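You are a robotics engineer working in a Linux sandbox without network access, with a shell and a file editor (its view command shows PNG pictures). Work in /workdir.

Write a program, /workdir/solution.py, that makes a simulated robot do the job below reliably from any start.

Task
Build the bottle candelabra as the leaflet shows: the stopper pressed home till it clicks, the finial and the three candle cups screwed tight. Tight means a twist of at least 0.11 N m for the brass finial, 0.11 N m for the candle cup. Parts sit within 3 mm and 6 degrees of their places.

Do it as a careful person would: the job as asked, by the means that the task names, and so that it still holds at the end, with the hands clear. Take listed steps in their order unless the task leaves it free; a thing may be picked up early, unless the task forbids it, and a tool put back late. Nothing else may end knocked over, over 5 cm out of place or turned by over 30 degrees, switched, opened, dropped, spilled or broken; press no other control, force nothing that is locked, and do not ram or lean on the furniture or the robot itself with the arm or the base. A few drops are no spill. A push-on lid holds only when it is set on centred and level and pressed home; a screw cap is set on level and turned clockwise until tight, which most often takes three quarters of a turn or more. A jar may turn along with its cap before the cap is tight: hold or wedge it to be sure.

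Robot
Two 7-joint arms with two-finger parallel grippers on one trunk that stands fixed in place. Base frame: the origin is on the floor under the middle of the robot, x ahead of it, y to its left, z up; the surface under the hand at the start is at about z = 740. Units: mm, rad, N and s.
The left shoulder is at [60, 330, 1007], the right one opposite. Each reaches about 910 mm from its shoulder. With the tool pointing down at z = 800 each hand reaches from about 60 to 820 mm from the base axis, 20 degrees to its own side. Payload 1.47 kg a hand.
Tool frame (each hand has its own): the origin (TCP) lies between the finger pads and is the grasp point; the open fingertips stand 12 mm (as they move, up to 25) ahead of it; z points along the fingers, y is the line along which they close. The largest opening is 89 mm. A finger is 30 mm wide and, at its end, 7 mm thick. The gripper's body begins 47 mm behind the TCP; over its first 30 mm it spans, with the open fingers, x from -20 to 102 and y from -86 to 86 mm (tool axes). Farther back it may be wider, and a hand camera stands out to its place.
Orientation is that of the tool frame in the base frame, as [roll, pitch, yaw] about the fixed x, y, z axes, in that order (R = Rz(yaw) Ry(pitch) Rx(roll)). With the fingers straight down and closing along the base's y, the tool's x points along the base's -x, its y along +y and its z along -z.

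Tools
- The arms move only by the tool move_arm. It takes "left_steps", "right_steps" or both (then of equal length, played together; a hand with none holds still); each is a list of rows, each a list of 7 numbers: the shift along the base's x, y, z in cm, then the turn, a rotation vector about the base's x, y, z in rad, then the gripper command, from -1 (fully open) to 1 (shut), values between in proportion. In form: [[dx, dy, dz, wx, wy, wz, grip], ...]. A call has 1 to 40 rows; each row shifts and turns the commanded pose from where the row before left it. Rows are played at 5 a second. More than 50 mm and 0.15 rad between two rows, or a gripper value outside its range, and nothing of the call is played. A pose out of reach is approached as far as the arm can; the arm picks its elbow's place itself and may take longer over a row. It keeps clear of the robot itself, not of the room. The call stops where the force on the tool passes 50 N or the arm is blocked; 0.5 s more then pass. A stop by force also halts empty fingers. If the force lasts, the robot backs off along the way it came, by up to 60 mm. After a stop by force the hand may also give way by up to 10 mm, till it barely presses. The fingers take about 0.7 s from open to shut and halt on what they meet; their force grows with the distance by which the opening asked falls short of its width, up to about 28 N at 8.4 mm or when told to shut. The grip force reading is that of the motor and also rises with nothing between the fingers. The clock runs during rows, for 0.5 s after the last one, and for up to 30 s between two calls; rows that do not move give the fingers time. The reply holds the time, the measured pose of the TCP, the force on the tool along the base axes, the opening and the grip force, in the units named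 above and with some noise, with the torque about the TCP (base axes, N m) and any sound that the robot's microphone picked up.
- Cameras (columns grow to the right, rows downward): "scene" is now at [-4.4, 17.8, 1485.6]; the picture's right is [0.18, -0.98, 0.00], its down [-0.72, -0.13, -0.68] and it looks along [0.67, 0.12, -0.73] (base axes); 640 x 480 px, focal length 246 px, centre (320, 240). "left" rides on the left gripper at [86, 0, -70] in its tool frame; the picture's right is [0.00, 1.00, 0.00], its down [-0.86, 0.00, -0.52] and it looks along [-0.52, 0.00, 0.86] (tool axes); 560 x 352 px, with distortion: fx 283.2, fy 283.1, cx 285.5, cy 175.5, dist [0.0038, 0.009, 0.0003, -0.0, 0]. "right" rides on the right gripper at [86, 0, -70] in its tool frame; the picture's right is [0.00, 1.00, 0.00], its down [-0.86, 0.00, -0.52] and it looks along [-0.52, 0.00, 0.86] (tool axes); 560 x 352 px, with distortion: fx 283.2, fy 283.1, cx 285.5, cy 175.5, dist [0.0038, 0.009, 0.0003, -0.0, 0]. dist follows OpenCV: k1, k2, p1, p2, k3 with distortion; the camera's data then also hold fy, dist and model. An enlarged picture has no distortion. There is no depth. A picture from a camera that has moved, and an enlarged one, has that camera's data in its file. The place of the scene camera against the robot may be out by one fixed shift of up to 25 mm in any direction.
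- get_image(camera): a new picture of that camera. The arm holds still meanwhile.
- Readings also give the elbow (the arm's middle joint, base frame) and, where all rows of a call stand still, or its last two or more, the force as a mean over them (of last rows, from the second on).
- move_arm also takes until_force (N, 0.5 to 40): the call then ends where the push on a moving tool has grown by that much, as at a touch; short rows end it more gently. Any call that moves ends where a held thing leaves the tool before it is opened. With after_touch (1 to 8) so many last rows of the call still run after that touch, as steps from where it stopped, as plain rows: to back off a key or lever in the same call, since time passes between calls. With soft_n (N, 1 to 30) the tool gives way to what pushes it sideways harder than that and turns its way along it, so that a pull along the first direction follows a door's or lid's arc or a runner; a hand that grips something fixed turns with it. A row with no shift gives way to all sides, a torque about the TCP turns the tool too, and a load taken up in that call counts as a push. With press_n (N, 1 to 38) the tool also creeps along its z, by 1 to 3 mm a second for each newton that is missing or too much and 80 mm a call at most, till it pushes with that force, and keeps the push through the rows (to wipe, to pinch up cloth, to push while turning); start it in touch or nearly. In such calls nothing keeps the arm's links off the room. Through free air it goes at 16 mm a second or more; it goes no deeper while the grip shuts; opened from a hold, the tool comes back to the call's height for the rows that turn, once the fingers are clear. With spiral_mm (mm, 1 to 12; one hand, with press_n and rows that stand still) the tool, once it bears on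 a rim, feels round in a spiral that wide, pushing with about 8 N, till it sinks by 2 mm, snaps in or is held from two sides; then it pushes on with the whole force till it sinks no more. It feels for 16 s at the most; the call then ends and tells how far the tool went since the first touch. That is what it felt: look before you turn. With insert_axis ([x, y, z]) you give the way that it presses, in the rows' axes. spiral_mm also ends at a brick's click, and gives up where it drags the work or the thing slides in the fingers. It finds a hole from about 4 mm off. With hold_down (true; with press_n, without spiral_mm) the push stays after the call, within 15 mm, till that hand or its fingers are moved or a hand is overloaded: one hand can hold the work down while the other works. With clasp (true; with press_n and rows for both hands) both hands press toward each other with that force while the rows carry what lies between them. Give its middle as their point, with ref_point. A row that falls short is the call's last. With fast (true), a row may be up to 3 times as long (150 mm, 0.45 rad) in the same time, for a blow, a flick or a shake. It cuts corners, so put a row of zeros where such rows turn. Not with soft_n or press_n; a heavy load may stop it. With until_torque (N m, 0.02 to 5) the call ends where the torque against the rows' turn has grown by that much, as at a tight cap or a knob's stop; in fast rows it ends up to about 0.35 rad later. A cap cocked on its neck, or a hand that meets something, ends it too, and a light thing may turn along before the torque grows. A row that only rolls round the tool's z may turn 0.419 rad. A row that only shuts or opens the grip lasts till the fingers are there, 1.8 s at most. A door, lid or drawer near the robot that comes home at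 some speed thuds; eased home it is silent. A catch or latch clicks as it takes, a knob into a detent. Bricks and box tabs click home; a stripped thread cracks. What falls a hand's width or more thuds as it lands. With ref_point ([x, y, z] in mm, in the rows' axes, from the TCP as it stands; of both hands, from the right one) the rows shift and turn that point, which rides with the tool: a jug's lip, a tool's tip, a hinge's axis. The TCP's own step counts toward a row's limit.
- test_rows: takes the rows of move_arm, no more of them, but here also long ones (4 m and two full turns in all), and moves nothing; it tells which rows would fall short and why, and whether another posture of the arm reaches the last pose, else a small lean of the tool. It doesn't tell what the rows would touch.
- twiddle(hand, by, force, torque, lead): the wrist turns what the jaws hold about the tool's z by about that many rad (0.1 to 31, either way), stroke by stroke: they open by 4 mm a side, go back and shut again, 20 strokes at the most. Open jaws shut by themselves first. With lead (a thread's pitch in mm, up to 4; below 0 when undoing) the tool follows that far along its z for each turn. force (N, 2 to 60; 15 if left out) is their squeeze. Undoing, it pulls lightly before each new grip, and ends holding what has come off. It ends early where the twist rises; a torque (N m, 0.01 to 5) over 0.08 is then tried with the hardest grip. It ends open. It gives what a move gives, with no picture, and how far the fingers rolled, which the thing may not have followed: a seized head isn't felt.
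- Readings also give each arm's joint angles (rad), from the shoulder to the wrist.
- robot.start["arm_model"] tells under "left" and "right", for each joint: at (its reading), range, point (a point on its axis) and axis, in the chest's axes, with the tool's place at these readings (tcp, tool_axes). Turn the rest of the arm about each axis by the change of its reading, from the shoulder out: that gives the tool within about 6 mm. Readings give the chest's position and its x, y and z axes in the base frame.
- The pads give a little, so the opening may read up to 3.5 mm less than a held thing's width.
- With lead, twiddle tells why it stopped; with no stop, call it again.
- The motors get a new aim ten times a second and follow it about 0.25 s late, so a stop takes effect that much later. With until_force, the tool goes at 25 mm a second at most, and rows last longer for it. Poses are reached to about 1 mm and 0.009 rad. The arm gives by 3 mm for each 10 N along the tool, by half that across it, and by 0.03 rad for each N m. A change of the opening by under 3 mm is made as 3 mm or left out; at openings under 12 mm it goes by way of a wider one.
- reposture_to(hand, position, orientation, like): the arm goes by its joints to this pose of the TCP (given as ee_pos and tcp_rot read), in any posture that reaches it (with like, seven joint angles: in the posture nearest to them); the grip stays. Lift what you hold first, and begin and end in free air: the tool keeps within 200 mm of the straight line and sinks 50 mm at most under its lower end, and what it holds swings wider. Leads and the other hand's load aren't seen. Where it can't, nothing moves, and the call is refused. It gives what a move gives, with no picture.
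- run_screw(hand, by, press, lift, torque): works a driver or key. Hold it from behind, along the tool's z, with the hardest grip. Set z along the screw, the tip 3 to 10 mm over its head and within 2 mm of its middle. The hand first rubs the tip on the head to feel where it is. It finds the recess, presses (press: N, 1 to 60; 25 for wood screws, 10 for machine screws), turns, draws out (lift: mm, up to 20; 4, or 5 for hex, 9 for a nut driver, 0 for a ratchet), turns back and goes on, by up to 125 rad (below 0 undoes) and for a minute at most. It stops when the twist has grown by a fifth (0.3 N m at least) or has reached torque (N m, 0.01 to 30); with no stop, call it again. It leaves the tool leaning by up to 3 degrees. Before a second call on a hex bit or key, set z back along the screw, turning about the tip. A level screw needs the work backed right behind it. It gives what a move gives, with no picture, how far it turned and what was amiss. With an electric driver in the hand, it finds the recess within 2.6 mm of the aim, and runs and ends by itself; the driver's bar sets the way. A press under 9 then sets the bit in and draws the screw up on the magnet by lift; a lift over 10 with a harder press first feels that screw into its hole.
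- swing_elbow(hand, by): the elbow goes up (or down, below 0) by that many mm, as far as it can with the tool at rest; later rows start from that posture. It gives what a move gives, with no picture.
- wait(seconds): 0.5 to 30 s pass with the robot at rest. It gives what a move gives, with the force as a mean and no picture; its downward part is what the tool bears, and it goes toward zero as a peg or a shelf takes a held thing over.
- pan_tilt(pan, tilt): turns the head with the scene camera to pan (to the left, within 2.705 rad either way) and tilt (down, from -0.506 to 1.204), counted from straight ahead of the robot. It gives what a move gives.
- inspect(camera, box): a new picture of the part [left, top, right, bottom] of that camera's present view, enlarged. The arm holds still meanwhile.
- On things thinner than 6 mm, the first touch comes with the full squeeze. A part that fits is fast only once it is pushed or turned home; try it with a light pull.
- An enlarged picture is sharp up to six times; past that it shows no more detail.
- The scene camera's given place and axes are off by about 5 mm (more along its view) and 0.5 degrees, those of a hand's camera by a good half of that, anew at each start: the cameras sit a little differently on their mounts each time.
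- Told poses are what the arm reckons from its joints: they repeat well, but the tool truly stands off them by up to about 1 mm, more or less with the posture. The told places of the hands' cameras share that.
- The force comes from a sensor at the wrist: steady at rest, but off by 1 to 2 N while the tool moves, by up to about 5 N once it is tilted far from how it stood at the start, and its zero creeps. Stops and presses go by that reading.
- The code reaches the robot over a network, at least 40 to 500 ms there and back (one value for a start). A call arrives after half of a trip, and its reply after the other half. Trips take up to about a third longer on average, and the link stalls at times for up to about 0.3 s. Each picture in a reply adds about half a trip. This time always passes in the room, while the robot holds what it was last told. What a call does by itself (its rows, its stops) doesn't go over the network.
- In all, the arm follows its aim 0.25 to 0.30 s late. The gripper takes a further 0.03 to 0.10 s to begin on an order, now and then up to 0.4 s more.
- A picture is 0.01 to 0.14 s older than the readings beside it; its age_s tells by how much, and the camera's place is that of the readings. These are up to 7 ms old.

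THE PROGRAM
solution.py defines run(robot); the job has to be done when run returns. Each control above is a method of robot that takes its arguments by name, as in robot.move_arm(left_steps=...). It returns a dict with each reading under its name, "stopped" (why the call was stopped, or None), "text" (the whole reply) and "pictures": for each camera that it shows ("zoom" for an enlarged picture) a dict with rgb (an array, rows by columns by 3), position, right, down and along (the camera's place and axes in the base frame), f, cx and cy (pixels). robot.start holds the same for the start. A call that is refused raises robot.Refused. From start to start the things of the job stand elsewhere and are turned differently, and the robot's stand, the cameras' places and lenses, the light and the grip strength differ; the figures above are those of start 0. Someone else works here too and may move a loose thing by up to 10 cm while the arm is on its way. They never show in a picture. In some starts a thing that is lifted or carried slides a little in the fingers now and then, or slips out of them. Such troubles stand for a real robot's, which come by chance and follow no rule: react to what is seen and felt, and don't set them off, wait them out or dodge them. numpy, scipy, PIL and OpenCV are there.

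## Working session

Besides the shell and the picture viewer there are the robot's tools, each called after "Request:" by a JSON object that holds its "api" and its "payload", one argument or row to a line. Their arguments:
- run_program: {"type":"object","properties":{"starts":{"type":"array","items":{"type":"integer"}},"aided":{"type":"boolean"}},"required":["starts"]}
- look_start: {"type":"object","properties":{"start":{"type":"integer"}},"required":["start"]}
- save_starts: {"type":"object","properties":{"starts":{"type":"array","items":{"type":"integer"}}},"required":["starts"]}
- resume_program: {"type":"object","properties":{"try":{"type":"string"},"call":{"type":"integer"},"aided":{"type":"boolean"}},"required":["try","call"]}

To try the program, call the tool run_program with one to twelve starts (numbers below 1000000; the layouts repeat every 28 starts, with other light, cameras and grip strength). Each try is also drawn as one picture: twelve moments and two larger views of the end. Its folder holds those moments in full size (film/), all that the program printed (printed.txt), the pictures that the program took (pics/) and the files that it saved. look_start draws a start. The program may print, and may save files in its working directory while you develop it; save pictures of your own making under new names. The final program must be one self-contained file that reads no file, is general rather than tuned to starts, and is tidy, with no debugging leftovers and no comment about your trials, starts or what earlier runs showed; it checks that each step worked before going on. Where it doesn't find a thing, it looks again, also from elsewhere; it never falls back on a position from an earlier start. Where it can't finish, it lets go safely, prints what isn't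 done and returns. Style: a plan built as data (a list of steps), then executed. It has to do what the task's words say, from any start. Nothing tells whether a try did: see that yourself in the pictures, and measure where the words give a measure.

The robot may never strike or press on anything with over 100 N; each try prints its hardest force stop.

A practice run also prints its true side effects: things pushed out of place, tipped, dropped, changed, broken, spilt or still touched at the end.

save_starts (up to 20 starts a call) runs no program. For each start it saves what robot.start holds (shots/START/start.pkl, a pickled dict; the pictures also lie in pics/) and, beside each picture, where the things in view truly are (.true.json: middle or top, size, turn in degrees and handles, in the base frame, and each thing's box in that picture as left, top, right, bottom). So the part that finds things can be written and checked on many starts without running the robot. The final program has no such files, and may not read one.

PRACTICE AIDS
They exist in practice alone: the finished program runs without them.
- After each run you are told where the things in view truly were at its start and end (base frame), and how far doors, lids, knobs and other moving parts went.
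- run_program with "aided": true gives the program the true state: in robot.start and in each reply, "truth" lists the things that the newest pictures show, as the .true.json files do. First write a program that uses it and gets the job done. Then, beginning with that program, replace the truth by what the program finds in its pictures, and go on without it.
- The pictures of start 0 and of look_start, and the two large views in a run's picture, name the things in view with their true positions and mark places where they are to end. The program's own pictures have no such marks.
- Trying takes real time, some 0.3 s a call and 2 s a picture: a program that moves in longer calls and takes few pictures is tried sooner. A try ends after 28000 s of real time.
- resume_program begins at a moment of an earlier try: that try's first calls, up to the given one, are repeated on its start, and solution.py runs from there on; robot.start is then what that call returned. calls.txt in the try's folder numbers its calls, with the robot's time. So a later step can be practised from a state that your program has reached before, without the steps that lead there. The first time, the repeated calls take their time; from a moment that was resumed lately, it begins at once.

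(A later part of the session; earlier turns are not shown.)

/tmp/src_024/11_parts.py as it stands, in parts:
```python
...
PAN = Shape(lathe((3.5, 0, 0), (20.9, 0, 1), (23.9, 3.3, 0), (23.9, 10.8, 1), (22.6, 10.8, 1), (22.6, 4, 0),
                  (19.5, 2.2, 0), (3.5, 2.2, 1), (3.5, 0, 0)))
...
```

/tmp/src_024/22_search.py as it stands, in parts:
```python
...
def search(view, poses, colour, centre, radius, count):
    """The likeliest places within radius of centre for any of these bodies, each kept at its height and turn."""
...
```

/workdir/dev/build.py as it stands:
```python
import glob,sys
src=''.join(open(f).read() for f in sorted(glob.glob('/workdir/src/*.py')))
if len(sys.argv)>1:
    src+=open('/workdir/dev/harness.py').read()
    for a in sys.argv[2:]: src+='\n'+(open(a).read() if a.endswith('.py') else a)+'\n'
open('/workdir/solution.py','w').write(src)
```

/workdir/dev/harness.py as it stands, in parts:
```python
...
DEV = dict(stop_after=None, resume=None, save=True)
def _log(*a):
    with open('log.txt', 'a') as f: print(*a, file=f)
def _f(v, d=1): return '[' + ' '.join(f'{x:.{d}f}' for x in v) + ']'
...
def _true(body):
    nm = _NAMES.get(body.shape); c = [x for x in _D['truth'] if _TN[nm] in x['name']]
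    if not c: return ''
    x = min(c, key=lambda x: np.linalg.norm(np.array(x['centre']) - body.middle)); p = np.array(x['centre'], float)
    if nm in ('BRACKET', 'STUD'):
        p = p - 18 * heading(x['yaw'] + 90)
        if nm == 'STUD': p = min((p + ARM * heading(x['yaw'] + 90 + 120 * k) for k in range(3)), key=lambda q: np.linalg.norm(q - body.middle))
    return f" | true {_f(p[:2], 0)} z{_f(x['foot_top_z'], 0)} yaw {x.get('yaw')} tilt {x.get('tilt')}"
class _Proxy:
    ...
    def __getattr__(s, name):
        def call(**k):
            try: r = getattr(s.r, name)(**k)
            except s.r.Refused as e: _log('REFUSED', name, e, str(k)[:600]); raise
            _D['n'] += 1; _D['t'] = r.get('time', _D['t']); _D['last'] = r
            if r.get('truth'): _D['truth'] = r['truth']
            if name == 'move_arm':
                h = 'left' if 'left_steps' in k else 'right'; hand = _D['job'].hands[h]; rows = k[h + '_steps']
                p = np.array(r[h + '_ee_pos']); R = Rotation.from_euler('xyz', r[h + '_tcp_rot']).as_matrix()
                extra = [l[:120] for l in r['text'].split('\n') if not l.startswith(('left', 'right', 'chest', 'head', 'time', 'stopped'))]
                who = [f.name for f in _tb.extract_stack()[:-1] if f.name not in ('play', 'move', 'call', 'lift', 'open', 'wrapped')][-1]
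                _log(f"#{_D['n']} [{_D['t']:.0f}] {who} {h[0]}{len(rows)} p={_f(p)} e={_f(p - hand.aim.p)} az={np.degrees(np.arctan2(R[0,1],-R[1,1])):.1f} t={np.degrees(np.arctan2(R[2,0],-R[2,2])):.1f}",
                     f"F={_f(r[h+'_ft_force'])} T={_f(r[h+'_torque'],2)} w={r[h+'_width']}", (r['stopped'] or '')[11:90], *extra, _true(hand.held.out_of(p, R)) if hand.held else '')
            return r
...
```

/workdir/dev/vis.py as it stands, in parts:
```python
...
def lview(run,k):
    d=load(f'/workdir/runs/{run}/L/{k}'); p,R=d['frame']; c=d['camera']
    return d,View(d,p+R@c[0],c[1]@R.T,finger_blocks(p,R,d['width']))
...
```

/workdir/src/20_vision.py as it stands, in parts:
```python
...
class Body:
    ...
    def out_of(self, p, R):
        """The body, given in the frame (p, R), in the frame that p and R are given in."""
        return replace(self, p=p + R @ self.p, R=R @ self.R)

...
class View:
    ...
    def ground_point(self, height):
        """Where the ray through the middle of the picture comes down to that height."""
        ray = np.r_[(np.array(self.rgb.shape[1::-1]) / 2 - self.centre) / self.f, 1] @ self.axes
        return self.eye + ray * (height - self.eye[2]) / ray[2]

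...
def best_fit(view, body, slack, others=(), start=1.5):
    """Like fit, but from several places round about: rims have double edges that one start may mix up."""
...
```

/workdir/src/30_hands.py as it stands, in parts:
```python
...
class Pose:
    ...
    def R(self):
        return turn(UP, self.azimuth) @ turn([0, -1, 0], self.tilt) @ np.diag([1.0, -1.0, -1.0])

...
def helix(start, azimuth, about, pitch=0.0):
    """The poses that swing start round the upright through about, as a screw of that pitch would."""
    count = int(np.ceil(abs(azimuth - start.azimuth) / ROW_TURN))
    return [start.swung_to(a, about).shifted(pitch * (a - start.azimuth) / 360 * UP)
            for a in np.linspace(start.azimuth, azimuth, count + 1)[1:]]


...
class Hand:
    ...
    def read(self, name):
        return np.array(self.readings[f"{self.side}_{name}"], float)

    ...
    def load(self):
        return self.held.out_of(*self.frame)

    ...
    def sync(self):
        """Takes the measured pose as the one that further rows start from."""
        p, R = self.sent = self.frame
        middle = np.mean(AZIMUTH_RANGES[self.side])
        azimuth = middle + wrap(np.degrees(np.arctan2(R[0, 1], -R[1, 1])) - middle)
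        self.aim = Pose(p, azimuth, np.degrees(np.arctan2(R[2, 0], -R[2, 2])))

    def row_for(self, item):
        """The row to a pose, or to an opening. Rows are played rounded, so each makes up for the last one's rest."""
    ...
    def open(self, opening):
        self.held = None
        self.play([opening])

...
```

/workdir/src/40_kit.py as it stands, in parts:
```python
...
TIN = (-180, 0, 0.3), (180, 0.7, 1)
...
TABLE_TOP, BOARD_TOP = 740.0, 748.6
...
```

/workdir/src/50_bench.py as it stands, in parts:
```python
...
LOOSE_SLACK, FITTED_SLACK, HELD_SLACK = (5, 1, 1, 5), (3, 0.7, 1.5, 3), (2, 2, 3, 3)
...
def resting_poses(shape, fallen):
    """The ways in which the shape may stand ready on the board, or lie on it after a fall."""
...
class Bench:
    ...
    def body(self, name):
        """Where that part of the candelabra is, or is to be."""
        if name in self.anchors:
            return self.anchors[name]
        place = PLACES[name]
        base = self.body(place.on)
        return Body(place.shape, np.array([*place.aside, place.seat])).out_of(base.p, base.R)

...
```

View /workdir/runs/026_start1/film.png

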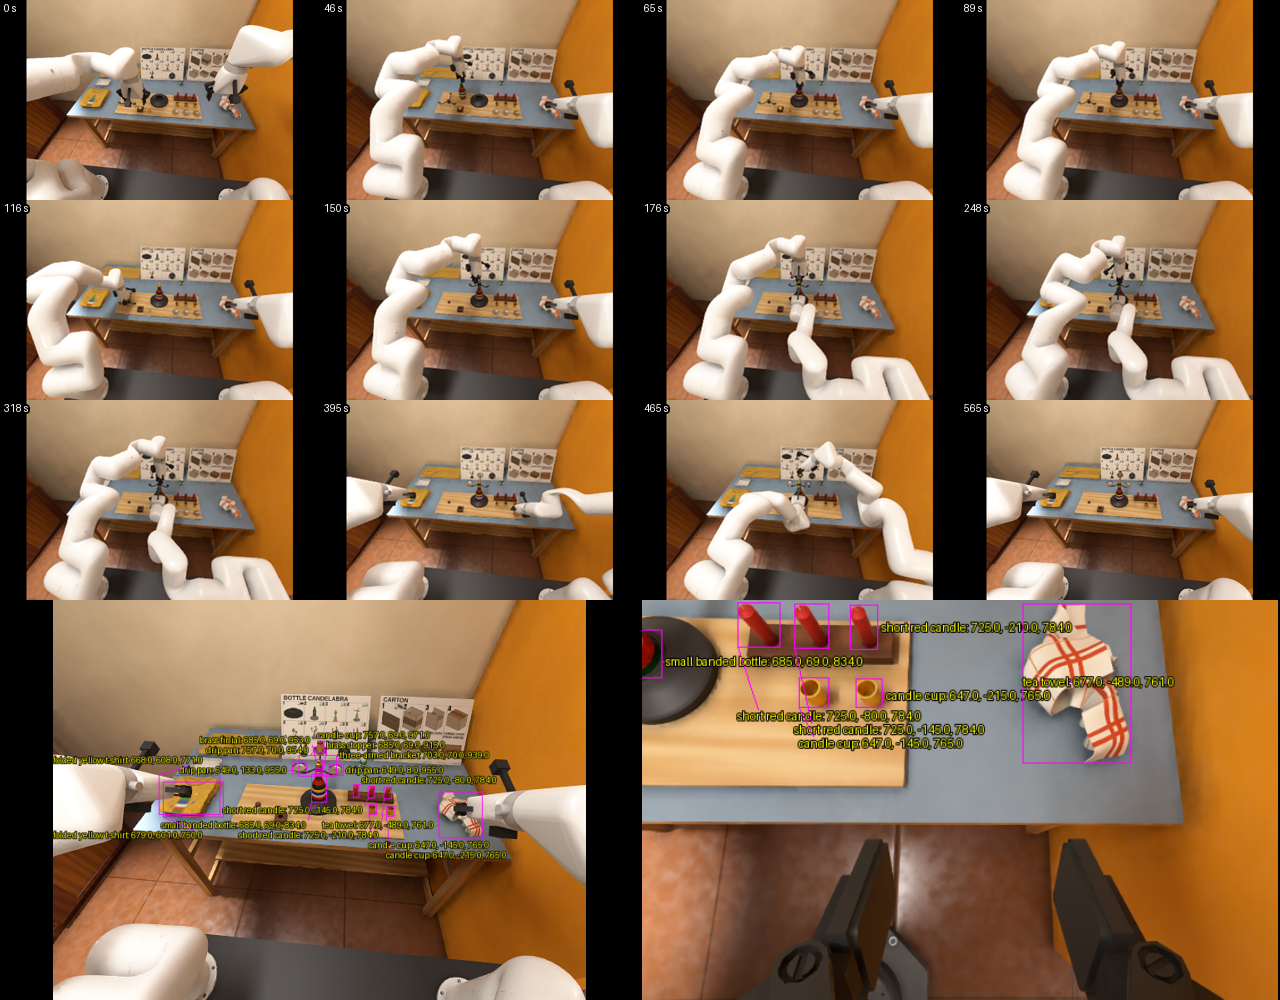

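```bash
cd /workdir && ls runs/026_start1 runs/026_start1/film; sed -n '232,252p' runs/026_start1/calls.txt | cut -c1-300; grep -h "lean" runs/026_start*/log.txt | grep -v "lean=" | cut -c1-500; cat dev/kin.py | head -80
```

```text
runs/026_start1:
L
calls.txt
film
film.png
log.txt
pics
printed.txt
solution.py

runs/026_start1/film:
00_0s.png
01_46s.png
02_65s.png
03_89s.png
04_116s.png
05_150s.png
06_176s.png
07_248s.png
08_318s.png
09_395s.png
10_465s.png
11_565s.png
232 449.4 s move_arm
233 450.3 s move_arm
234 452.5 s move_arm
235 453.5 s move_arm
236 454.7 s move_arm
237 455.5 s move_arm
238 457.4 s move_arm
239 457.4 s inspect
240 458.0 s inspect
241 459.3 s move_arm
242 460.1 s move_arm
243 460.9 s move_arm
244 461.7 s move_arm
245 465.1 s move_arm
246 467.3 s move_arm
247 470.2 s move_arm
248 471.4 s move_arm
249 475.4 s move_arm
250 476.3 s move_arm
251 478.2 s move_arm
252 479.4 s move_arm
#249 [475] travel r17 p=[535.4 -193.9 1024.4] e=[115.4 146.1 -15.6] az=27.3 t=43.1 F=[-0.7 1.2 0.3] T=[-0.12 -0.04 -0.13] w=61.2 row 13 (right hand): the arm was blocked; the commanded pose is now the measure the right forearm leant on something, up to 44 N hardest press of base, trunk or arm so far: 40 N stops so far: 1 
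#250 [476] travel r6 p=[535.7 -194.6 1023.5] e=[115.7 145.4 -16.5] az=27.2 t=43.1 F=[-1.0 0.2 0.3] T=[-0.04 -0.08 -0.08] w=61.2 row 1 (right hand): the arm was blocked (forearm on something outside); the com the right forearm leant on something, up to 16 N hardest press of base, trunk or arm so far: 40 N stops so far: 2 
#269 [514] travel r17 p=[525.5 -205.2 1023.6] e=[105.5 134.8 -16.4] az=25.2 t=42.7 F=[-1.0 0.2 0.6] T=[-0.06 -0.05 -0.08] w=61.6 row 13 (right hand): the arm was blocked; the commanded pose is now the measure the right forearm leant on something, up to 52 N hardest press of base, trunk or arm so far: 40 N stops so far: 3 
#261 [508] travel r15 p=[526.3 -204.9 1024.2] e=[106.3 135.1 -15.8] az=24.3 t=42.8 F=[-0.8 0.1 -1.5] T=[0.05 -0.26 -0.03] w=61.6 row 11 (right hand): the arm was blocked; the commanded pose is now the measure the right forearm leant on something, up to 41 N hardest press of base, trunk or arm so far: 37 N stops so far: 1 
#296 [585] travel r17 p=[531.9 -192.5 1024.8] e=[111.9 147.5 -15.2] az=26.6 t=42.6 F=[-0.9 0.1 -1.6] T=[0.06 -0.28 -0.03] w=60.9 row 13 (right hand): the arm was blocked (forearm on something outside); the co the right forearm leant on something, up to 58 N hardest press of base, trunk or arm so far: 56 N stops so far: 2 
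#297 [586] travel r6 p=[526.6 -196.8 1025.1] e=[106.6 143.2 -14.9] az=25.6 t=42.6 F=[-0.8 0.1 -1.5] T=[0.05 -0.24 -0.04] w=60.9 row 2 (right hand): the arm was blocked; the commanded pose is now the measured the right forearm leant on something, up to 58 N hardest press of base, trunk or arm so far: 56 N stops so far: 3 
#298 [588] travel r6 p=[419.4 -339.1 1039.5] e=[-0.6 0.9 -0.5] az=-0.0 t=42.0 F=[-1.3 0.2 -2.0] T=[-0.01 -0.36 0.00] w=60.9  the right forearm leant on something, up to 29 N hardest press of base, trunk or arm so far: 56 N stops so far: 3 
#191 [501] travel r11 p=[495.0 -232.5 1039.1] e=[-123.2 -186.3 -4.0] az=21.8 t=41.2 F=[-0.2 0.2 -0.9] T=[0.02 -0.09 -0.03] w=88.8 row 6 (right hand): the arm was blocked (forearm on something outside); the com the right forearm leant on something, up to 37 N stops so far: 1 
import numpy as np, pickle
from scipy.spatial.transform import Rotation as Rot
from scipy.optimize import least_squares
class Arm:
    def __init__(s,m,chest=(0,0,1007)):
        s.q0=np.array(m['at']); s.P=np.array(m['point'])+chest; s.A=np.array(m['axis']); s.A/=np.linalg.norm(s.A,axis=1)[:,None]
        s.tcp=np.array(m['tcp'])+chest; s.R0=np.array(m['tool_axes']).T; s.rng=np.array(m['range'])
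    def fk(s,q,allp=False):
        R=np.eye(3); t=np.zeros(3); pts=[]
        for i in range(7):
            pts.append(R@s.P[i]+t)
            Ri=Rot.from_rotvec(s.A[i]*(q[i]-s.q0[i])).as_matrix()
            t=t+R@(s.P[i]-Ri@s.P[i]); R=R@Ri
        if allp: return R@s.tcp+t,R@s.R0,pts
        return R@s.tcp+t,R@s.R0
    def ik(s,p,R,q=None):
        q=s.q0 if q is None else q
        def f(x):
            pp,RR=s.fk(x); return np.r_[pp-p,300*Rot.from_matrix(RR@R.T).as_rotvec(),0.05*(x-q)]
        r=least_squares(f,np.clip(q,s.rng[:,0]+.06,s.rng[:,1]-.06),bounds=(s.rng[:,0]+.05,s.rng[:,1]-.05),max_nfev=80)
        return r.x,np.linalg.norm(r.fun[:6])
if __name__=='__main__':
    np.set_printoptions(precision=2,suppress=True,linewidth=200)
    st=pickle.load(open('shots/1/start.pkl','rb'))
    DOWN=np.diag([-1.,1,-1])
    for h in('left','right'):
        a=Arm(st['arm_model'][h])
        for q4 in (0,.1,.2,.3,.4,.5,.6,.7,.8,1.0):
            q=a.q0.copy(); q[3]=q4; _,_,pts=a.fk(q,True); print(h,q4,np.linalg.norm(pts[4]-pts[0]))
        sh=a.P[0]
        for name,p in dict(centre=(685,70,970),A=(757,70,980),B=(649,132,980),C=(649,8,980),Ahi=(757,70,1050),candle=(725,-80,810),cup=(647,-215,780),pan=(575,-221,770),bottle=(710,210,930)).items():
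            az=np.arctan2(p[1]-sh[1],p[0]-sh[0]); out=[]
            for tilt in(0,10,20,30,45):
                R=Rot.from_euler('z',az).as_matrix()@Rot.from_euler('y',-np.radians(tilt)).as_matrix()@DOWN
                q,e=a.ik(np.array(p,float),R); out.append(f"{tilt}: e={e:.0f} q4={q[3]:.2f} q7={q[6]:.2f}")
            print(h,name,round(np.degrees(az)),' | '.join(out))
```

```bash
cd /workdir && awk '/== 11/{f=1} f' runs/026_start7/log.txt | head -40 | cut -c1-330; python3 - <<'E'
import pickle
s=pickle.load(open('/workdir/shots/1/start.pkl','rb'))
import json
print([k for k in s]); 
for side in('right',):
    for j in s['arm_model'][side]['joints'] if 'joints' in s['arm_model'][side] else s['arm_model'][side].items(): print(j)
E
```

```text
== 11 set pan 3 on its stud (call 186, t 482)
#187 [488] travel r17 p=[419.5 -339.6 1040.1] e=[-0.5 0.4 0.1] az=-0.0 t=41.9 F=[-0.6 0.2 -0.5] T=[0.00 -0.10 -0.02] w=71.3  
#188 [492] travel l9 p=[621.9 313.5 860.6] e=[-0.2 0.6 0.2] az=-2.5 t=41.8 F=[-0.4 0.5 0.3] T=[-0.04 0.01 -0.02] w=88.8  
   L35 look_over PAN m=0.04 FAIL p=[679.1 305.2 767.6] d=[-5.0 0.0 -2.8] lean=72.9 yaw=90.8 tool=[-19.2 5.9 107.7] | true [651 132] z[949 960] yaw 18.0 tilt 0
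   MISHAP the pan is not where it was seen
#190 [498] travel l9 p=[419.9 440.4 1040.5] e=[-0.1 0.4 0.5] az=0.1 t=41.9 F=[-0.4 0.3 0.5] T=[-0.01 0.03 -0.02] w=88.8  
#191 [501] travel r11 p=[495.0 -232.5 1039.1] e=[-123.2 -186.3 -4.0] az=21.8 t=41.2 F=[-0.2 0.2 -0.9] T=[0.02 -0.09 -0.03] w=88.8 row 6 (right hand): the arm was blocked (forearm on something outside); the com the right forearm leant on something, up to 37 N stops so far: 1 
   MISHAP the right hand did not get there: stopped in row 6 (right hand): the arm was blocked (forearm on something outside); the commanded pose is now the measured one
#192 [503] travel r5 p=[419.8 -339.3 1040.1] e=[-0.2 0.7 0.1] az=0.2 t=42.1 F=[-0.8 0.5 -0.6] T=[-0.02 -0.13 -0.05] w=88.8  stops so far: 1 
#193 [508] travel r11 p=[587.3 7.0 1044.1] e=[-0.1 -0.6 1.0] az=-0.3 t=42.2 F=[-0.7 0.2 -0.9] T=[0.01 -0.16 -0.02] w=88.8  stops so far: 1 
   L36 look_over PAN m=0.11 FAIL p=[650.4 7.1 948.8] d=[1.0 -0.3 -0.0] lean=0.0 yaw=-0.2 tool=[-17.2 -0.1 113.0] | true [757 69] z[949 960] yaw -13.0 tilt 0
#195 [513] travel l7 p=[484.6 231.0 1030.8] e=[-0.4 1.0 0.8] az=0.1 t=41.9 F=[-0.2 0.4 0.8] T=[-0.03 0.07 -0.03] w=88.8  stops so far: 1 
#196 [516] travel r6 p=[485.3 -129.9 1030.5] e=[0.3 0.1 0.5] az=-0.1 t=42.1 F=[-0.9 0.5 -0.7] T=[-0.03 -0.17 -0.05] w=88.8  stops so far: 1 
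   SURVEY (S8) cpu 49
      PAN m=0.68 p=[547.0 548.5 769.1] lean=79 yaw=1 | true [651 132] z[949 960] yaw 18.0 tilt 0
      CUP m=1.00 p=[648.4 -145.3 748.6] lean=1 yaw=-0 | true [647 -145] z[749 782] yaw 0.0 tilt 0
      CUP m=0.99 p=[648.3 -75.4 748.7] lean=1 yaw=-0 | true [647 -75] z[749 782] yaw 0.0 tilt 0
      CUP m=0.96 p=[648.3 -215.4 748.5] lean=1 yaw=-0 | true [647 -215] z[749 782] yaw 0.0 tilt 0
      CANDLE m=0.97 p=[725.5 -210.6 748.4] lean=0 yaw=0 | true [725 -210] z[749 819] yaw 0.0 tilt 0
      CANDLE m=0.97 p=[725.9 -80.6 748.3] lean=0 yaw=0 | true [725 -80] z[749 819] yaw 0.0 tilt 0
      CANDLE m=0.92 p=[725.9 -145.8 748.3] lean=0 yaw=0 | true [725 -145] z[749 819] yaw 0.0 tilt 0
#201 [552] travel r7 p=[419.6 -339.5 1039.4] e=[-0.4 0.5 -0.6] az=0.1 t=42.1 F=[-0.6 0.0 -0.9] T=[0.04 -0.14 0.00] w=88.8  stops so far: 1 
#202 [555] travel l11 p=[490.5 555.5 859.5] e=[-0.1 0.3 0.4] az=-5.8 t=42.1 F=[-0.2 0.2 0.7] T=[0.00 0.08 0.01] w=88.8  stops so far: 1 
   L37 look_over PAN m=0.49 FAIL p=[548.0 554.8 768.2] d=[1.1 6.2 -0.9] lean=75.2 yaw=5.1 tool=[-18.7 -4.8 106.1] | true [651 132] z[949 960] yaw 18.0 tilt 0
   MISHAP the pan is not where it was seen
#204 [560] travel l7 p=[420.7 440.0 1040.2] e=[0.7 0.0 0.2] az=0.3 t=42.1 F=[-0.2 0.5 0.5] T=[-0.04 0.05 -0.04] w=88.8  stops so far: 1 
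['stopped', 'text', 'time', 'left_ee_pos', 'left_tcp_rot', 'left_ft_force', 'left_torque', 'left_width', 'left_gripper_force', 'left_joint angles', 'left_elbow', 'right_ee_pos', 'right_tcp_rot', 'right_ft_force', 'right_torque', 'right_width', 'right_gripper_force', 'right_joint angles', 'right_elbow', 'chest position', 'chest axes', 'head pan, tilt', 'pictures', 'arm_model']
('at', [1.36083, -0.63705, -0.74787, 2.03296, -0.41085, 1.59925, -2.42863])
('range', [[-3.05433, 3.05433], [-2.02458, 2.05949], [-3.05433, 3.05433], [-0.05236, 3.15905], [-3.05433, 3.05433], [-1.65806, 3.10669], [-3.05433, 3.05433]])
('point', [[60.0, -330.0, 0.0], [60.0, -330.0, 0.0], [23.7, -500.4, 235.5], [65.1, -477.6, 258.4], [344.2, -280.9, 340.2], [344.2, -280.9, 340.2], [401.9, -230.9, 243.4]])
('axis', [[0.0, 0.0, 1.0], [-0.978, 0.2084, 0.0], [-0.124, -0.5817, 0.8039], [-0.603, 0.6875, 0.4045], [0.7606, 0.6484, 0.0318], [-0.6489, 0.7609, 0.0058], [-0.0013, 0.0066, -1.0]])
('slides', [False, False, False, False, False, False, False])
('tcp', [401.7, -229.9, 93.6])
('tool_axes', [[-1.0, 0.0069, 0.0013], [0.0069, 1.0, 0.0066], [-0.0013, 0.0066, -1.0]])
```

```bash
cd /workdir && python3 - <<'E'
p='dev/harness.py'; s=open(p).read()
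s=s.replace("""t={np.degrees(np.arctan2(R[2,0],-R[2,2])):.1f}",""","""/{hand.aim.azimuth:.0f} t={np.degrees(np.arctan2(R[2,0],-R[2,2])):.1f}",""").replace(":.1f} /{hand.aim",":.1f}/{hand.aim")
s=s.replace("""_true(hand.held.out_of(p, R)) if hand.held else '')""","""_true(hand.held.out_of(p, R)) if hand.held else '', f"|| E={_f(r[h+'_elbow'],0)} q={_f(r[h+'_joint angles'],2)}")""")
open(p,'w').write(s)
E
grep -n "az=" dev/harness.py | cut -c1-260
cat > /tmp/hook1.py <<'E'
def _hook(job,k):
    if k==13:
        h=job.hands['right']; about=job.body('cup 1').p; rb=h.robot
        for az in (-20,95):
            h.sync(); save=h.aim,h.sent
            rows=[h.row_for(p) for p in helix(h.aim,az,about)]
            h.aim,h.sent=save
            _log(az, rb.test_rows(right_steps=rows)['text'][:700])
        raise SystemExit
DEV['hook']=_hook
E
python3 dev/build.py dev "DEV['resume']=('/workdir/runs/026_start1',12)" /tmp/hook1.py; sed -n 4,21p runs/026_start7/log.txt | cut -c1-200
```

```text
37:                _log(f"#{_D['n']} [{_D['t']:.0f}] {who} {h[0]}{len(rows)} p={_f(p)} e={_f(p - hand.aim.p)} az={np.degrees(np.arctan2(R[0,1],-R[1,1])):.1f}/{hand.aim.azimuth:.0f} t={np.degrees(np.arctan2(R[2,0],-R[2,2])):.1f}",
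== 1 find the foot and the parts (call 4, t 3)
#5 [10] travel l25 p=[484.7 230.1 1029.6] e=[-0.3 0.1 -0.4] az=-0.1 t=42.0 F=[-0.5 -0.3 0.0] T=[0.05 -0.05 0.04] w=88.8  
#6 [16] travel r25 p=[485.2 -130.0 1030.1] e=[0.2 0.0 0.1] az=0.1 t=42.0 F=[-0.7 0.4 -0.2] T=[-0.02 -0.10 -0.03] w=88.8  
   SURVEY (S4) cpu 44
      BOTTLE m=0.96 p=[711.5 210.3 748.4] lean=0 yaw=0 | true [710 210] z[749 899] yaw 0.0 tilt 0
      STOPPER m=0.92 p=[576.3 204.4 750.7] lean=0 yaw=0 | true [575 205] z[751 807] yaw 0.0 tilt 0
      BRACKET m=0.92 p=[645.0 314.6 756.4] lean=0 yaw=-0 | true [645 315] z[756 794] yaw -90.0 tilt 0
      FINIAL m=0.87 p=[571.2 134.5 748.4] lean=0 yaw=-0 | true [570 135] z[749 781] yaw 0.0 tilt 0
      PAN m=0.89 p=[576.1 -143.5 750.8] lean=0 yaw=-0 | true [575 -143] z[749 760] yaw 0.0 tilt 0
      PAN m=0.81 p=[684.1 305.1 770.3] lean=77 yaw=91 | true [575 -65] z[749 760] yaw 0.0 tilt 0
      PAN m=0.80 p=[576.6 -65.3 748.6] lean=0 yaw=-0 | true [575 -65] z[749 760] yaw 0.0 tilt 0
      CUP m=0.99 p=[648.1 -145.3 748.6] lean=1 yaw=0 | true [647 -145] z[749 782] yaw 0.0 tilt 0
      CUP m=0.99 p=[648.1 -215.4 748.5] lean=1 yaw=-0 | true [647 -215] z[749 782] yaw 0.0 tilt 0
      CUP m=0.99 p=[648.0 -75.4 748.7] lean=1 yaw=-0 | true [647 -75] z[749 782] yaw 0.0 tilt 0
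      CANDLE m=0.97 p=[725.6 -80.5 748.3] lean=0 yaw=-0 | true [725 -80] z[749 819] yaw 0.0 tilt 0
      CANDLE m=0.95 p=[725.5 -210.8 748.4] lean=0 yaw=-0 | true [725 -210] z[749 819] yaw 0.0 tilt 0
      CANDLE m=0.92 p=[725.4 -145.9 748.3] lean=1 yaw=0 | true [725 -145] z[749 819] yaw 0.0 tilt 0
== 2 set the bottle into the foot (call 12, t 16)
```

Request:
{"api": "resume_program", "payload": {
  "try": "026_start1",
  "call": 205,
  "aided": true
}}

```text
start 1: the program ran to its end; ended at 455 s after 34 calls; force stops 0; side effects: candle bottle is still touched; picture: runs/027_start1/film.png
truly, at the start (base frame, mm): small banded bottle middle [710.0, 210.0, 824.0], turned 0.0 degrees; three-armed bracket middle [663.0, 315.0, 775.0], turned -90.0 degrees; drip pan middle [575.0, -65.0, 754.0], turned 0.0 degrees; short red candle middle [725.0, -80.0, 784.0], turned 0.0 degrees; drip pan middle [575.0, -143.0, 754.0], turned 0.0 degrees; short red candle middle [725.0, -145.0, 784.0], turned 0.0 degrees; drip pan middle [575.0, -221.0, 754.0], turned 0.0 degrees; short red candle middle [725.0, -210.0, 784.0], turned 0.0 degrees; brass stopper middle [575.0, 205.0, 779.0], turned 0.0 degrees; brass finial middle [570.0, 135.0, 765.0], turned 0.0 degrees; candle cup middle [647.0, -75.0, 765.0], turned 0.0 degrees; candle cup middle [647.0, -145.0, 765.0], turned 0.0 degrees; candle cup middle [647.0, -215.0, 765.0], turned 0.0 degrees; work board middle [650.0, 70.0, 756.0], turned -90.0 degrees; iron foot middle [685.0, 70.0, 766.0], turned -90.0 degrees
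truly, at the end (base frame, mm): small banded bottle middle [686.0, 69.0, 834.0], turned -13.0 degrees; three-armed bracket middle [704.0, 69.0, 939.0], turned -90.0 degrees; drip pan middle [758.0, 70.0, 954.0], turned -12.0 degrees; short red candle middle [725.0, -80.0, 784.0], turned 0.0 degrees; drip pan middle [650.0, 133.0, 955.0], turned 3.0 degrees; short red candle middle [725.0, -145.0, 784.0], turned 0.0 degrees; drip pan middle [650.0, 8.0, 955.0], turned 17.0 degrees; short red candle middle [725.0, -210.0, 784.0], turned 0.0 degrees; brass stopper middle [686.0, 69.0, 915.0], turned 5.0 degrees; brass finial middle [686.0, 69.0, 953.0], turned -113.0 degrees; candle cup middle [758.0, 69.0, 972.0], turned -39.0 degrees; candle cup middle [647.0, -145.0, 765.0], turned 0.0 degrees; candle cup middle [647.0, -215.0, 765.0], turned 0.0 degrees; iron foot middle [685.0, 70.0, 766.0], turned -90.0 degrees; work board middle [650.0, 70.0, 756.0], turned -90.0 degrees; green fabric paint middle [930.0, -120.0, 779.0], turned -90.0 degrees
```

```bash
cd /workdir; grep -v "^   L" runs/027_start1/log.txt | sed 's/F=.*||//' | cut -c1-700
```

```text
== 12 start cup 1 on its thread (call 205, t 0)
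#206 [419] travel r16 p=[646.5 -78.1 842.0] e=[0.1 -0.2 0.4] az=53.4/54 t=42.2  E=[291 -486 1113] q=[2.37 -1.13 -1.96 1.93 -1.36 0.35 0.15]
#208 [420] settle r1 p=[643.3 -79.1 841.1] e=[0.0 -0.2 0.7] az=53.4/54 t=42.2  E=[289 -487 1114] q=[2.37 -1.13 -1.96 1.94 -1.37 0.34 0.16]
#209 [423] descend r11 p=[643.5 -78.5 789.9] e=[0.2 0.4 -0.5] az=53.4/54 t=41.8  E=[304 -477 1094] q=[2.44 -1.19 -2.08 1.89 -1.50 0.27 0.24]
#211 [424] pick_up r1 p=[643.4 -78.5 790.1] e=[0.1 0.4 -0.3] az=53.4/54 t=41.8  E=[304 -477 1094] q=[2.44 -1.19 -2.08 1.89 -1.50 0.27 0.24]
#212 [428] travel r15 p=[741.0 37.8 1011.9] e=[-0.2 0.2 -0.7] az=64.7/65 t=41.8  E=[340 -350 1107] q=[2.88 -1.20 -1.73 1.11 -0.92 0.91 -0.38]
#213 [432] travel l12 p=[558.5 68.8 849.1] e=[-0.5 -0.5 0.1] az=0.2/0 t=75.1  E=[290 208 1152] q=[0.39 0.90 0.48 2.18 0.75 -1.47 -0.36]
#215 [434] steady l7 p=[682.7 69.2 813.9] e=[0.0 -0.6 0.6] az=0.1/0 t=75.1  E=[317 209 1096] q=[0.38 1.10 0.35 1.74 0.64 -1.21 -0.46]
#216 [435] settle l1 p=[682.4 70.9 812.8] e=[-0.3 1.1 -0.5] az=0.2/0 t=75.1  E=[317 209 1096] q=[0.38 1.10 0.35 1.74 0.63 -1.21 -0.46]
#217 [436] settle l1 p=[682.8 69.7 813.7] e=[0.1 -0.1 0.4] az=0.1/0 t=74.6  E=[316 209 1098] q=[0.38 1.09 0.35 1.74 0.64 -1.20 -0.46]
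#218 [438] steady l1 p=[682.7 69.8 813.7] e=[-0.1 0.1 0.0] az=0.2/0 t=74.6  E=[316 209 1098] q=[0.38 1.09 0.35 1.74 0.64 -1.20 -0.46]
#221 [439] line_up r2 p=[755.6 65.3 1012.1] e=[-0.1 -0.1 -0.7] az=64.6/65 t=41.8  E=[343 -304 1096] q=[3.05 -1.23 -1.76 0.89 -0.91 0.96 -0.42]
#222 [440] settle r1 p=[755.5 64.9 1003.9] e=[-0.2 -0.5 -0.4] az=64.7/65 t=41.8  E=[344 -308 1093] q=[3.04 -1.24 -1.76 0.92 -0.92 0.95 -0.42]
#223 [441] settle r1 p=[755.3 66.9 1004.0] e=[-0.4 1.5 -0.3] az=64.7/65 t=41.8  E=[344 -306 1093] q=[3.05 -1.24 -1.76 0.91 -0.92 0.95 -0.42]
#224 [442] settle r1 p=[755.9 64.6 1004.6] e=[0.2 -0.8 0.3] az=64.7/65 t=41.1  E=[343 -303 1094] q=[3.06 -1.24 -1.76 0.89 -0.91 0.97 -0.43]
#225 [442] settle r1 p=[756.3 65.7 1004.1] e=[0.6 0.3 -0.2] az=64.7/65 t=41.8  E=[344 -306 1093] q=[3.04 -1.24 -1.76 0.90 -0.92 0.95 -0.42]
#226 [444] descend r3 p=[755.3 65.2 1001.0] e=[-0.4 -0.2 0.5] az=65.1/65 t=41.8  E=[344 -308 1092] q=[3.04 -1.24 -1.76 0.92 -0.92 0.95 -0.43]
#227 [444] thread_catches r1 p=[755.5 65.3 999.8] e=[-0.2 -0.1 0.3] az=65.3/65 t=41.8  E=[345 -308 1091] q=[3.04 -1.25 -1.76 0.92 -0.92 0.94 -0.43]
#228 [445] thread_catches r1 p=[755.6 65.3 998.5] e=[-0.1 -0.1 -0.0] az=65.3/65 t=41.8  E=[345 -309 1091] q=[3.04 -1.25 -1.76 0.92 -0.92 0.94 -0.43]
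#229 [446] thread_catches r1 p=[755.6 65.3 998.3] e=[-0.1 -0.1 0.8] az=65.3/65 t=41.8  E=[345 -309 1091] q=[3.04 -1.25 -1.76 0.92 -0.92 0.94 -0.43]
#230 [447] thread_catches r1 p=[755.7 65.3 996.3] e=[-0.0 -0.1 -0.2] az=65.1/65 t=41.8  E=[345 -309 1090] q=[3.04 -1.25 -1.76 0.92 -0.92 0.94 -0.43]
#231 [448] thread_catches r1 p=[755.8 65.3 996.2] e=[0.1 -0.1 0.7] az=65.1/65 t=41.8  E=[345 -309 1090] q=[3.04 -1.25 -1.76 0.92 -0.92 0.94 -0.43]
#232 [448] thread_catches r1 p=[755.8 65.2 996.1] e=[0.1 -0.2 1.6] az=65.2/65 t=41.8  E=[345 -309 1090] q=[3.04 -1.25 -1.76 0.92 -0.92 0.94 -0.43]
#233 [451] thread_catches r10 p=[752.7 67.5 995.6] e=[-0.4 -2.7 1.3] az=14.5/-10 t=42.1  E=[346 -301 1083] q=[3.06 -1.31 -1.54 1.14 -1.90 1.21 0.89]
#234 [452] thread_catches r2 p=[752.5 67.0 995.8] e=[-0.6 -3.2 -1.5] az=14.7/-10 t=42.2  E=[346 -302 1084] q=[3.05 -1.31 -1.54 1.14 -1.90 1.20 0.89]
#235 [453] thread_catches r2 p=[753.1 66.2 995.9] e=[-0.0 -4.0 -4.4] az=14.2/-10 t=41.9  E=[344 -302 1091] q=[3.06 -1.28 -1.59 1.14 -1.84 1.18 0.90]
#236 [454] set_on r1 p=[753.0 66.5 995.8] e=[-0.1 0.3 -0.1] az=14.2/14 t=41.9  E=[344 -301 1091] q=[3.06 -1.28 -1.59 1.13 -1.84 1.18 0.90]
== 13 screw cup 1 tight (call 237, t 454)
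-20 right hand would fall short: row 1, 2, 3, 4, 5 (row 1: joint 1 at its end (1 is at the shoulder); short by 5.0 mm and 0.105 rad; no clear posture reaches the last pose from here; it does with the tool turned by [0.07, -0.227, 0.122] rad about the base axes)
95 right hand would fall short: row 8, 9, 10, 11 (row 8: joint 1 at its end (1 is at the shoulder); short by 1.0 mm and 0.105 rad; no clear posture reaches the last pose from here; it does with the tool turned by [0.401, -0.244, -0.244] rad about the base axes)
```

```bash
cd /workdir && cat dev/vis.py; ls dev; python3 - <<'E'
import cv2,numpy as np
ims=[cv2.imread(f'/workdir/runs/026_start7/L/S{k}.png') for k in (1,2,3,4)]
print([i.shape for i in ims])
im=np.vstack([np.hstack(ims[:2]),np.hstack(ims[2:])]); cv2.imwrite('/tmp/s7.png',im)
E
```

```text
import sys,pickle,glob,os,numpy as np,cv2
from PIL import Image,ImageDraw
np.set_printoptions(precision=2,suppress=True,linewidth=200)
def build(parts=None):
    fs=sorted(glob.glob('/workdir/src/*.py'))
    return ''.join(open(f).read() for f in fs if parts is None or int(os.path.basename(f)[:2])<parts)
exec(compile(build(),'src','exec'),globals())
def load(path):
    d=pickle.load(open(path+'.pkl','rb')); d['rgb']=np.array(Image.open(path+'.png').convert('RGB')); return d
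def draw(view,bodies,fixed=(),S=1,crop=None,reach=2):
    I=Image.fromarray(view.rgb.astype(np.uint8)).resize((int(view.rgb.shape[1]*S),int(view.rgb.shape[0]*S)),Image.BICUBIC); D=ImageDraw.Draw(I); allp=[]
    for b in bodies:
        own,n=view.lines(b,[o for o in (*bodies,*fixed) if o is not b])
        if not len(own): continue
        px=view.project(b.p+own@b.R.T); off,cl=view.edge_offsets(px,n,reach); allp.append(px)
        for p,o,c in zip((px+.5)*S-.5,off,cl):
            D.rectangle([p[0]-.3,p[1]-.3,p[0]+.3,p[1]+.3],fill=(0,255,255) if abs(o)<1 and c>.4 else (255,0,255))
    if crop and allp:
        a=np.concatenate(allp)*S; c=(a.min(0)+a.max(0))/2; I=I.crop((int(c[0]-crop[0]/2),int(c[1]-crop[1]/2),int(c[0]+crop[0]/2),int(c[1]+crop[1]/2)))
    return I
def sheet(ims,cols,out):
    w=max(i.width for i in ims); h=max(i.height for i in ims)
    M=Image.new('RGB',(w*cols,h*((len(ims)+cols-1)//cols)))
    for k,i in enumerate(ims): M.paste(i,(w*(k%cols),h*(k//cols)))
    M.save(out)

from scipy.spatial.transform import Rotation as Rot
NAMES={'bottle':'BOTTLE','stopper':'STOPPER','bracket':'BRACKET','finial':'FINIAL','drip pan':'PAN','cup':'CUP','red candle':'CANDLE','foot':'FOOT'}
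def true_bodies(d,name):
    out=[]
    for x in d.get('truth') or []:
        if name in x['name']:
            sh=globals()[NAMES[name]]; c=np.array(x['centre']); z=x['foot_top_z'][0]; R=np.eye(3)
            if name=='bracket': a=x['yaw']+90; c=c-18*heading(a); R=turn(UP,a); z+=1
            b=Body(sh,np.array([c[0],c[1],z]),R); b.tilt=x.get('tilt'); out.append(b)
    return out
def tcp(d,h):
    s=d['state']; return np.array(s[h+'_ee_pos']),Rot.from_euler('xyz',s[h+'_tcp_rot']).as_matrix(),s[h+'_width']
COL=dict(FOOT=IRON,BRACKET=IRON,STOPPER=BRASS,FINIAL=BRASS,CUP=BRASS,CANDLE=((-15,.5,.1),(14,1,1)),PAN=((-180,0,.3),(180,.7,1)),BOTTLE=((-180,.3,0),(180,1,1)))
NOMOUNT=(np.zeros(3),np.eye(3))
NOMINAL=(np.array([86.,0,-70]),np.array([[0,1,0],[-.856,0,-.517],[-.517,0,.856]])/np.array([[1],[np.hypot(.856,.517)],[np.hypot(.856,.517)]]))
def hview(d,h,cam=NOMINAL,fingers=True):
    p,R,w=tcp(d,h); return View(d,p+R@cam[0],cam[1]@R.T,finger_blocks(p,R,w) if fingers else ())
def calib(d,h,cam=NOMINAL):
    p,R,w=tcp(d,h); v=hview(d,h,cam,False); b=best_fit(v,Body(fingertips(w),p,R),(3,3,.3,.3),start=5)
    return ((v.eye-b.p)@b.R,v.axes@b.R),b.match

def undump(t): return t and Body(globals()[t[0]],*t[1:])
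NAME={globals()[k]:k for k in 'FOOT BOTTLE STOPPER BRACKET FINIAL PAN CUP CANDLE STUD'.split()}
def lview(run,k):
    d=load(f'/workdir/runs/{run}/L/{k}'); p,R=d['frame']; c=d['camera']
    return d,View(d,p+R@c[0],c[1]@R.T,finger_blocks(p,R,d['width']))
def show(run,ks,out='/tmp/m.png',cols=3,S=1):
    ims=[]
    for k in ks:
        r,k=k if isinstance(k,tuple) else (run,k)
        d,v=lview(r,k); I=draw(v,[undump(d['fit'])],[undump(o) for o in d['others']],S=S) if 'fit' in d else draw(v,[],S=S)
        ImageDraw.Draw(I).text((4,4),f"{r} {k} {d.get('who','')} {d['fit'][3]:.2f}" if 'fit' in d else f'{r} {k}',fill=(255,255,0)); ims.append(I)
    sheet(ims,cols,out)
def bench():
    b=Bench.__new__(Bench); b.loose,b.mistaken,b.built,b.anchors,b.steadier=[],[],[],{},None; return b
build.py
bundle.py
cams.pkl
cond.py
e1.py
e10.py
e11.py
e12.py
e13.py
e14.py
e15.py
e16.py
e2.py
e3.py
e4.py
e5.py
e6.py
e7.py
e8.py
e9.py
harness.py
kin.py
lib0.py
lib1.py
mock0.py
mock1.py
montage.py
mounts.pkl
old_vision.py
rect.py
slides.py
vis.py
[(350, 560, 3), (350, 560, 3), (350, 560, 3), (350, 560, 3)]
```

View /tmp/s7.png

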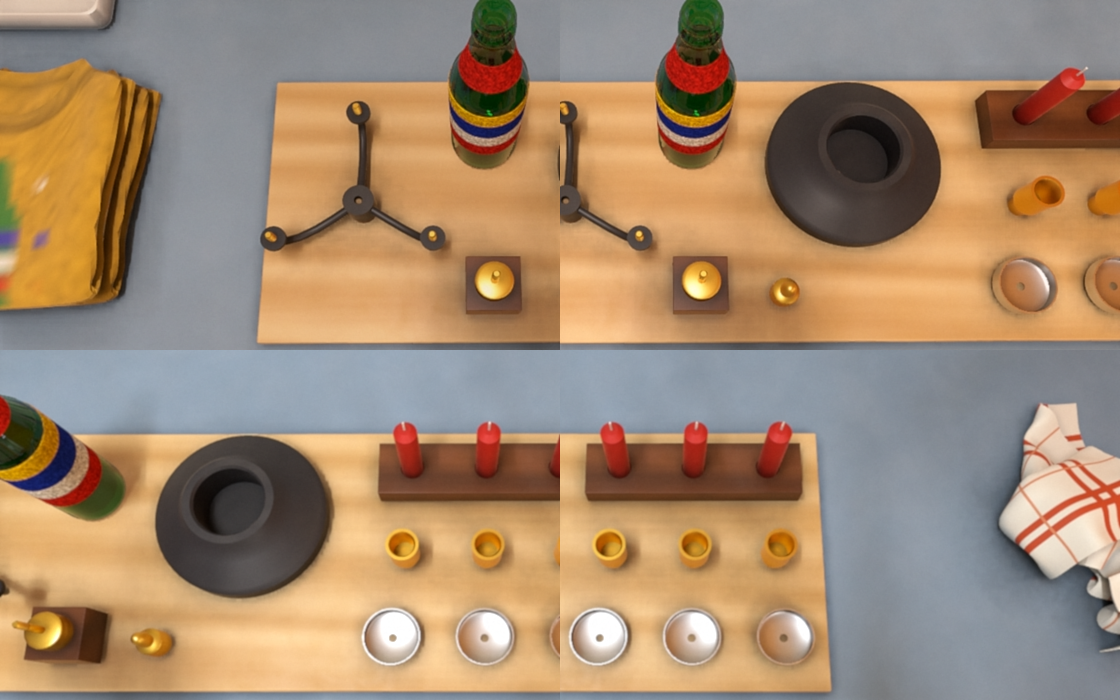

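```bash
cd /workdir && cat > /tmp/d1.py <<'E'
exec(open('/workdir/dev/vis.py').read())
import time
for run,ks in (('026_start7',(3,4,7,8)),('026_start1',(4,)),('026_start9',(4,)),('026_start10',(4,))):
  for k in ks:
    d,v=lview(run,f'S{k}')
    poses=resting_poses(PAN,False)
    g=search(v,poses,TIN,v.ground_point(BOARD_TOP),330,8)
    print(run,k)
    for x in g:
        b=best_fit(v,x,LOOSE_SLACK,(),start=3.0)
        print('   ',x.p,round(x.match,2),'->',b.p,round(b.match,2))
E
python3 /tmp/d1.py
```

```text
026_start7 3
    [576.03 -64.41 748.6 ] 0.88 -> [576.61 -65.34 748.57] 0.8
    [ 576.03 -144.07  748.6 ] 0.87 -> [ 576.15 -143.46  750.75] 0.89
    [724.74 -27.23 748.6 ] 0.39 -> [724.34 -25.7  748.69] 0.38
    [ 578.68 -157.35  748.6 ] 0.39 -> [ 580.29 -159.85  748.64] 0.35
    [668.97 -35.2  748.6 ] 0.36 -> [670.7  -36.57 746.51] 0.28
    [578.68 222.39 748.6 ] 0.35 -> [578.3  223.34 748.65] 0.42
    [650.38 -77.68 748.6 ] 0.34 -> [649.11 -76.08 748.57] 0.28
    [631.79  55.09 748.6 ] 0.32 -> [631.91  55.37 748.61] 0.15
026_start7 4
    [575.55 -64.69 748.6 ] 0.88 -> [576.55 -65.26 748.61] 0.8
    [ 575.55 -144.35  748.6 ] 0.85 -> [ 576.09 -143.38  750.75] 0.87
    [ 575.55 -221.36  748.6 ] 0.69 -> [ 576.28 -221.55  748.41] 0.66
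    [ 649.91 -447.09  748.6 ] 0.45 -> [ 646.58 -446.45  748.52] 0.41
    [ 663.19 -484.26  748.6 ] 0.41 -> [ 664.72 -484.2   748.6 ] 0.42
    [ 716.3  -457.71  748.6 ] 0.4 -> [ 716.18 -458.03  748.62] 0.35
    [ 676.47 -433.81  748.6 ] 0.37 -> [ 678.24 -434.07  748.6 ] 0.38
    [649.91 -77.96 748.6 ] 0.34 -> [648.73 -76.49 748.59] 0.27
026_start7 7
    [579.66 214.89 748.6 ] 0.36 -> [580.04 217.02 746.59] 0.29
    [648.7  -77.23 748.6 ] 0.36 -> [649.59 -76.19 748.55] 0.33
    [784.13 246.75 748.6 ] 0.35 -> [784.47 245.99 748.49] 0.19
    [723.06 -24.11 748.6 ] 0.34 -> [720.63 -21.42 748.5 ] 0.36
    [826.62 283.93 748.6 ] 0.34 -> [825.14 283.92 748.53] 0.37
    [632.77  58.21 748.6 ] 0.31 -> [631.65  57.66 748.55] 0.2
    [731.02 -66.6  748.6 ] 0.31 -> [731.95 -66.15 748.53] 0.39
    [669.94 -34.74 748.6 ] 0.29 -> [671.15 -33.93 748.59] 0.23
026_start7 8
    [ 576.61 -221.46  748.6 ] 0.71 -> [ 575.88 -221.12  748.52] 0.72
    [ 650.97 -447.18  748.6 ] 0.44 -> [ 649.56 -443.55  748.53] 0.42
    [ 669.56 -484.36  748.6 ] 0.41 -> [ 670.96 -483.96  748.54] 0.37
    [ 717.36 -457.8   748.6 ] 0.4 -> [ 717.24 -458.1   748.65] 0.34
    [ 677.52 -433.9   748.6 ] 0.37 -> [ 677.96 -434.19  748.6 ] 0.38
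    [648.31 -78.06 748.6 ] 0.35 -> [649.36 -82.12 748.58] 0.31
    [ 765.16 -471.08  748.6 ] 0.34 -> [ 765.02 -471.6   748.64] 0.38
    [ 727.98 -500.29  748.6 ] 0.33 -> [ 727.29 -500.98  748.51] 0.37
026_start1 4
    [577.09 -61.8  748.6 ] 0.87 -> [577.59 -62.95 748.93] 1.0
    [ 577.09 -141.47  748.6 ] 0.85 -> [ 577.07 -141.32  749.1 ] 0.98
    [ 577.09 -218.48  748.6 ] 0.69 -> [ 576.07 -219.33  748.66] 0.82
    [ 662.07 -481.38  748.6 ] 0.42 -> [ 661.93 -480.65  748.57] 0.42
    [ 646.14 -441.55  748.6 ] 0.4 -> [ 647.75 -441.    748.51] 0.46
    [ 701.9  -457.48  748.6 ] 0.39 -> [ 702.77 -458.11  748.62] 0.47
    [ 678.   -433.58  748.6 ] 0.34 -> [ 677.76 -435.    748.6 ] 0.38
    [651.45 -75.08 748.6 ] 0.32 -> [651.07 -73.79 748.53] 0.39
026_start9 4
    [573.87 -64.99 748.6 ] 0.89 -> [574.44 -64.75 748.49] 0.91
    [ 573.87 -142.    748.6 ] 0.86 -> [ 574.49 -142.64  748.77] 0.93
    [ 573.87 -221.67  748.6 ] 0.66 -> [ 574.72 -221.18  746.42] 0.78
    [ 658.85 -481.91  748.6 ] 0.4 -> [ 660.22 -481.25  750.8 ] 0.4
    [ 714.61 -455.36  748.6 ] 0.39 -> [ 712.52 -454.19  748.51] 0.35
    [ 648.23 -444.73  748.6 ] 0.38 -> [ 648.78 -444.18  748.57] 0.39
    [ 677.44 -434.11  748.6 ] 0.35 -> [ 676.39 -432.18  748.66] 0.44
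    [ 579.18 -157.93  748.6 ] 0.34 -> [ 581.   -159.    748.62] 0.33
026_start10 4
    [574.06 -64.43 748.6 ] 0.88 -> [574.34 -65.18 748.82] 0.94
    [ 574.06 -144.09  748.6 ] 0.85 -> [ 574.39 -143.22  748.92] 0.98
    [ 574.06 -221.1   748.6 ] 0.7 -> [ 573.8  -221.21  748.29] 0.88
    [ 667.  -484.   748.6] 0.4 -> [ 668.82 -482.5   748.52] 0.37
    [ 714.8  -457.45  748.6 ] 0.4 -> [ 716.05 -457.44  748.61] 0.44
    [ 645.76 -444.17  748.6 ] 0.37 -> [ 647.77 -442.72  748.61] 0.46
    [ 698.87 -462.76  748.6 ] 0.36 -> [ 698.4  -463.47  748.71] 0.43
    [589.99 -67.08 748.6 ] 0.32 -> [588.2  -65.01 748.61] 0.42
```

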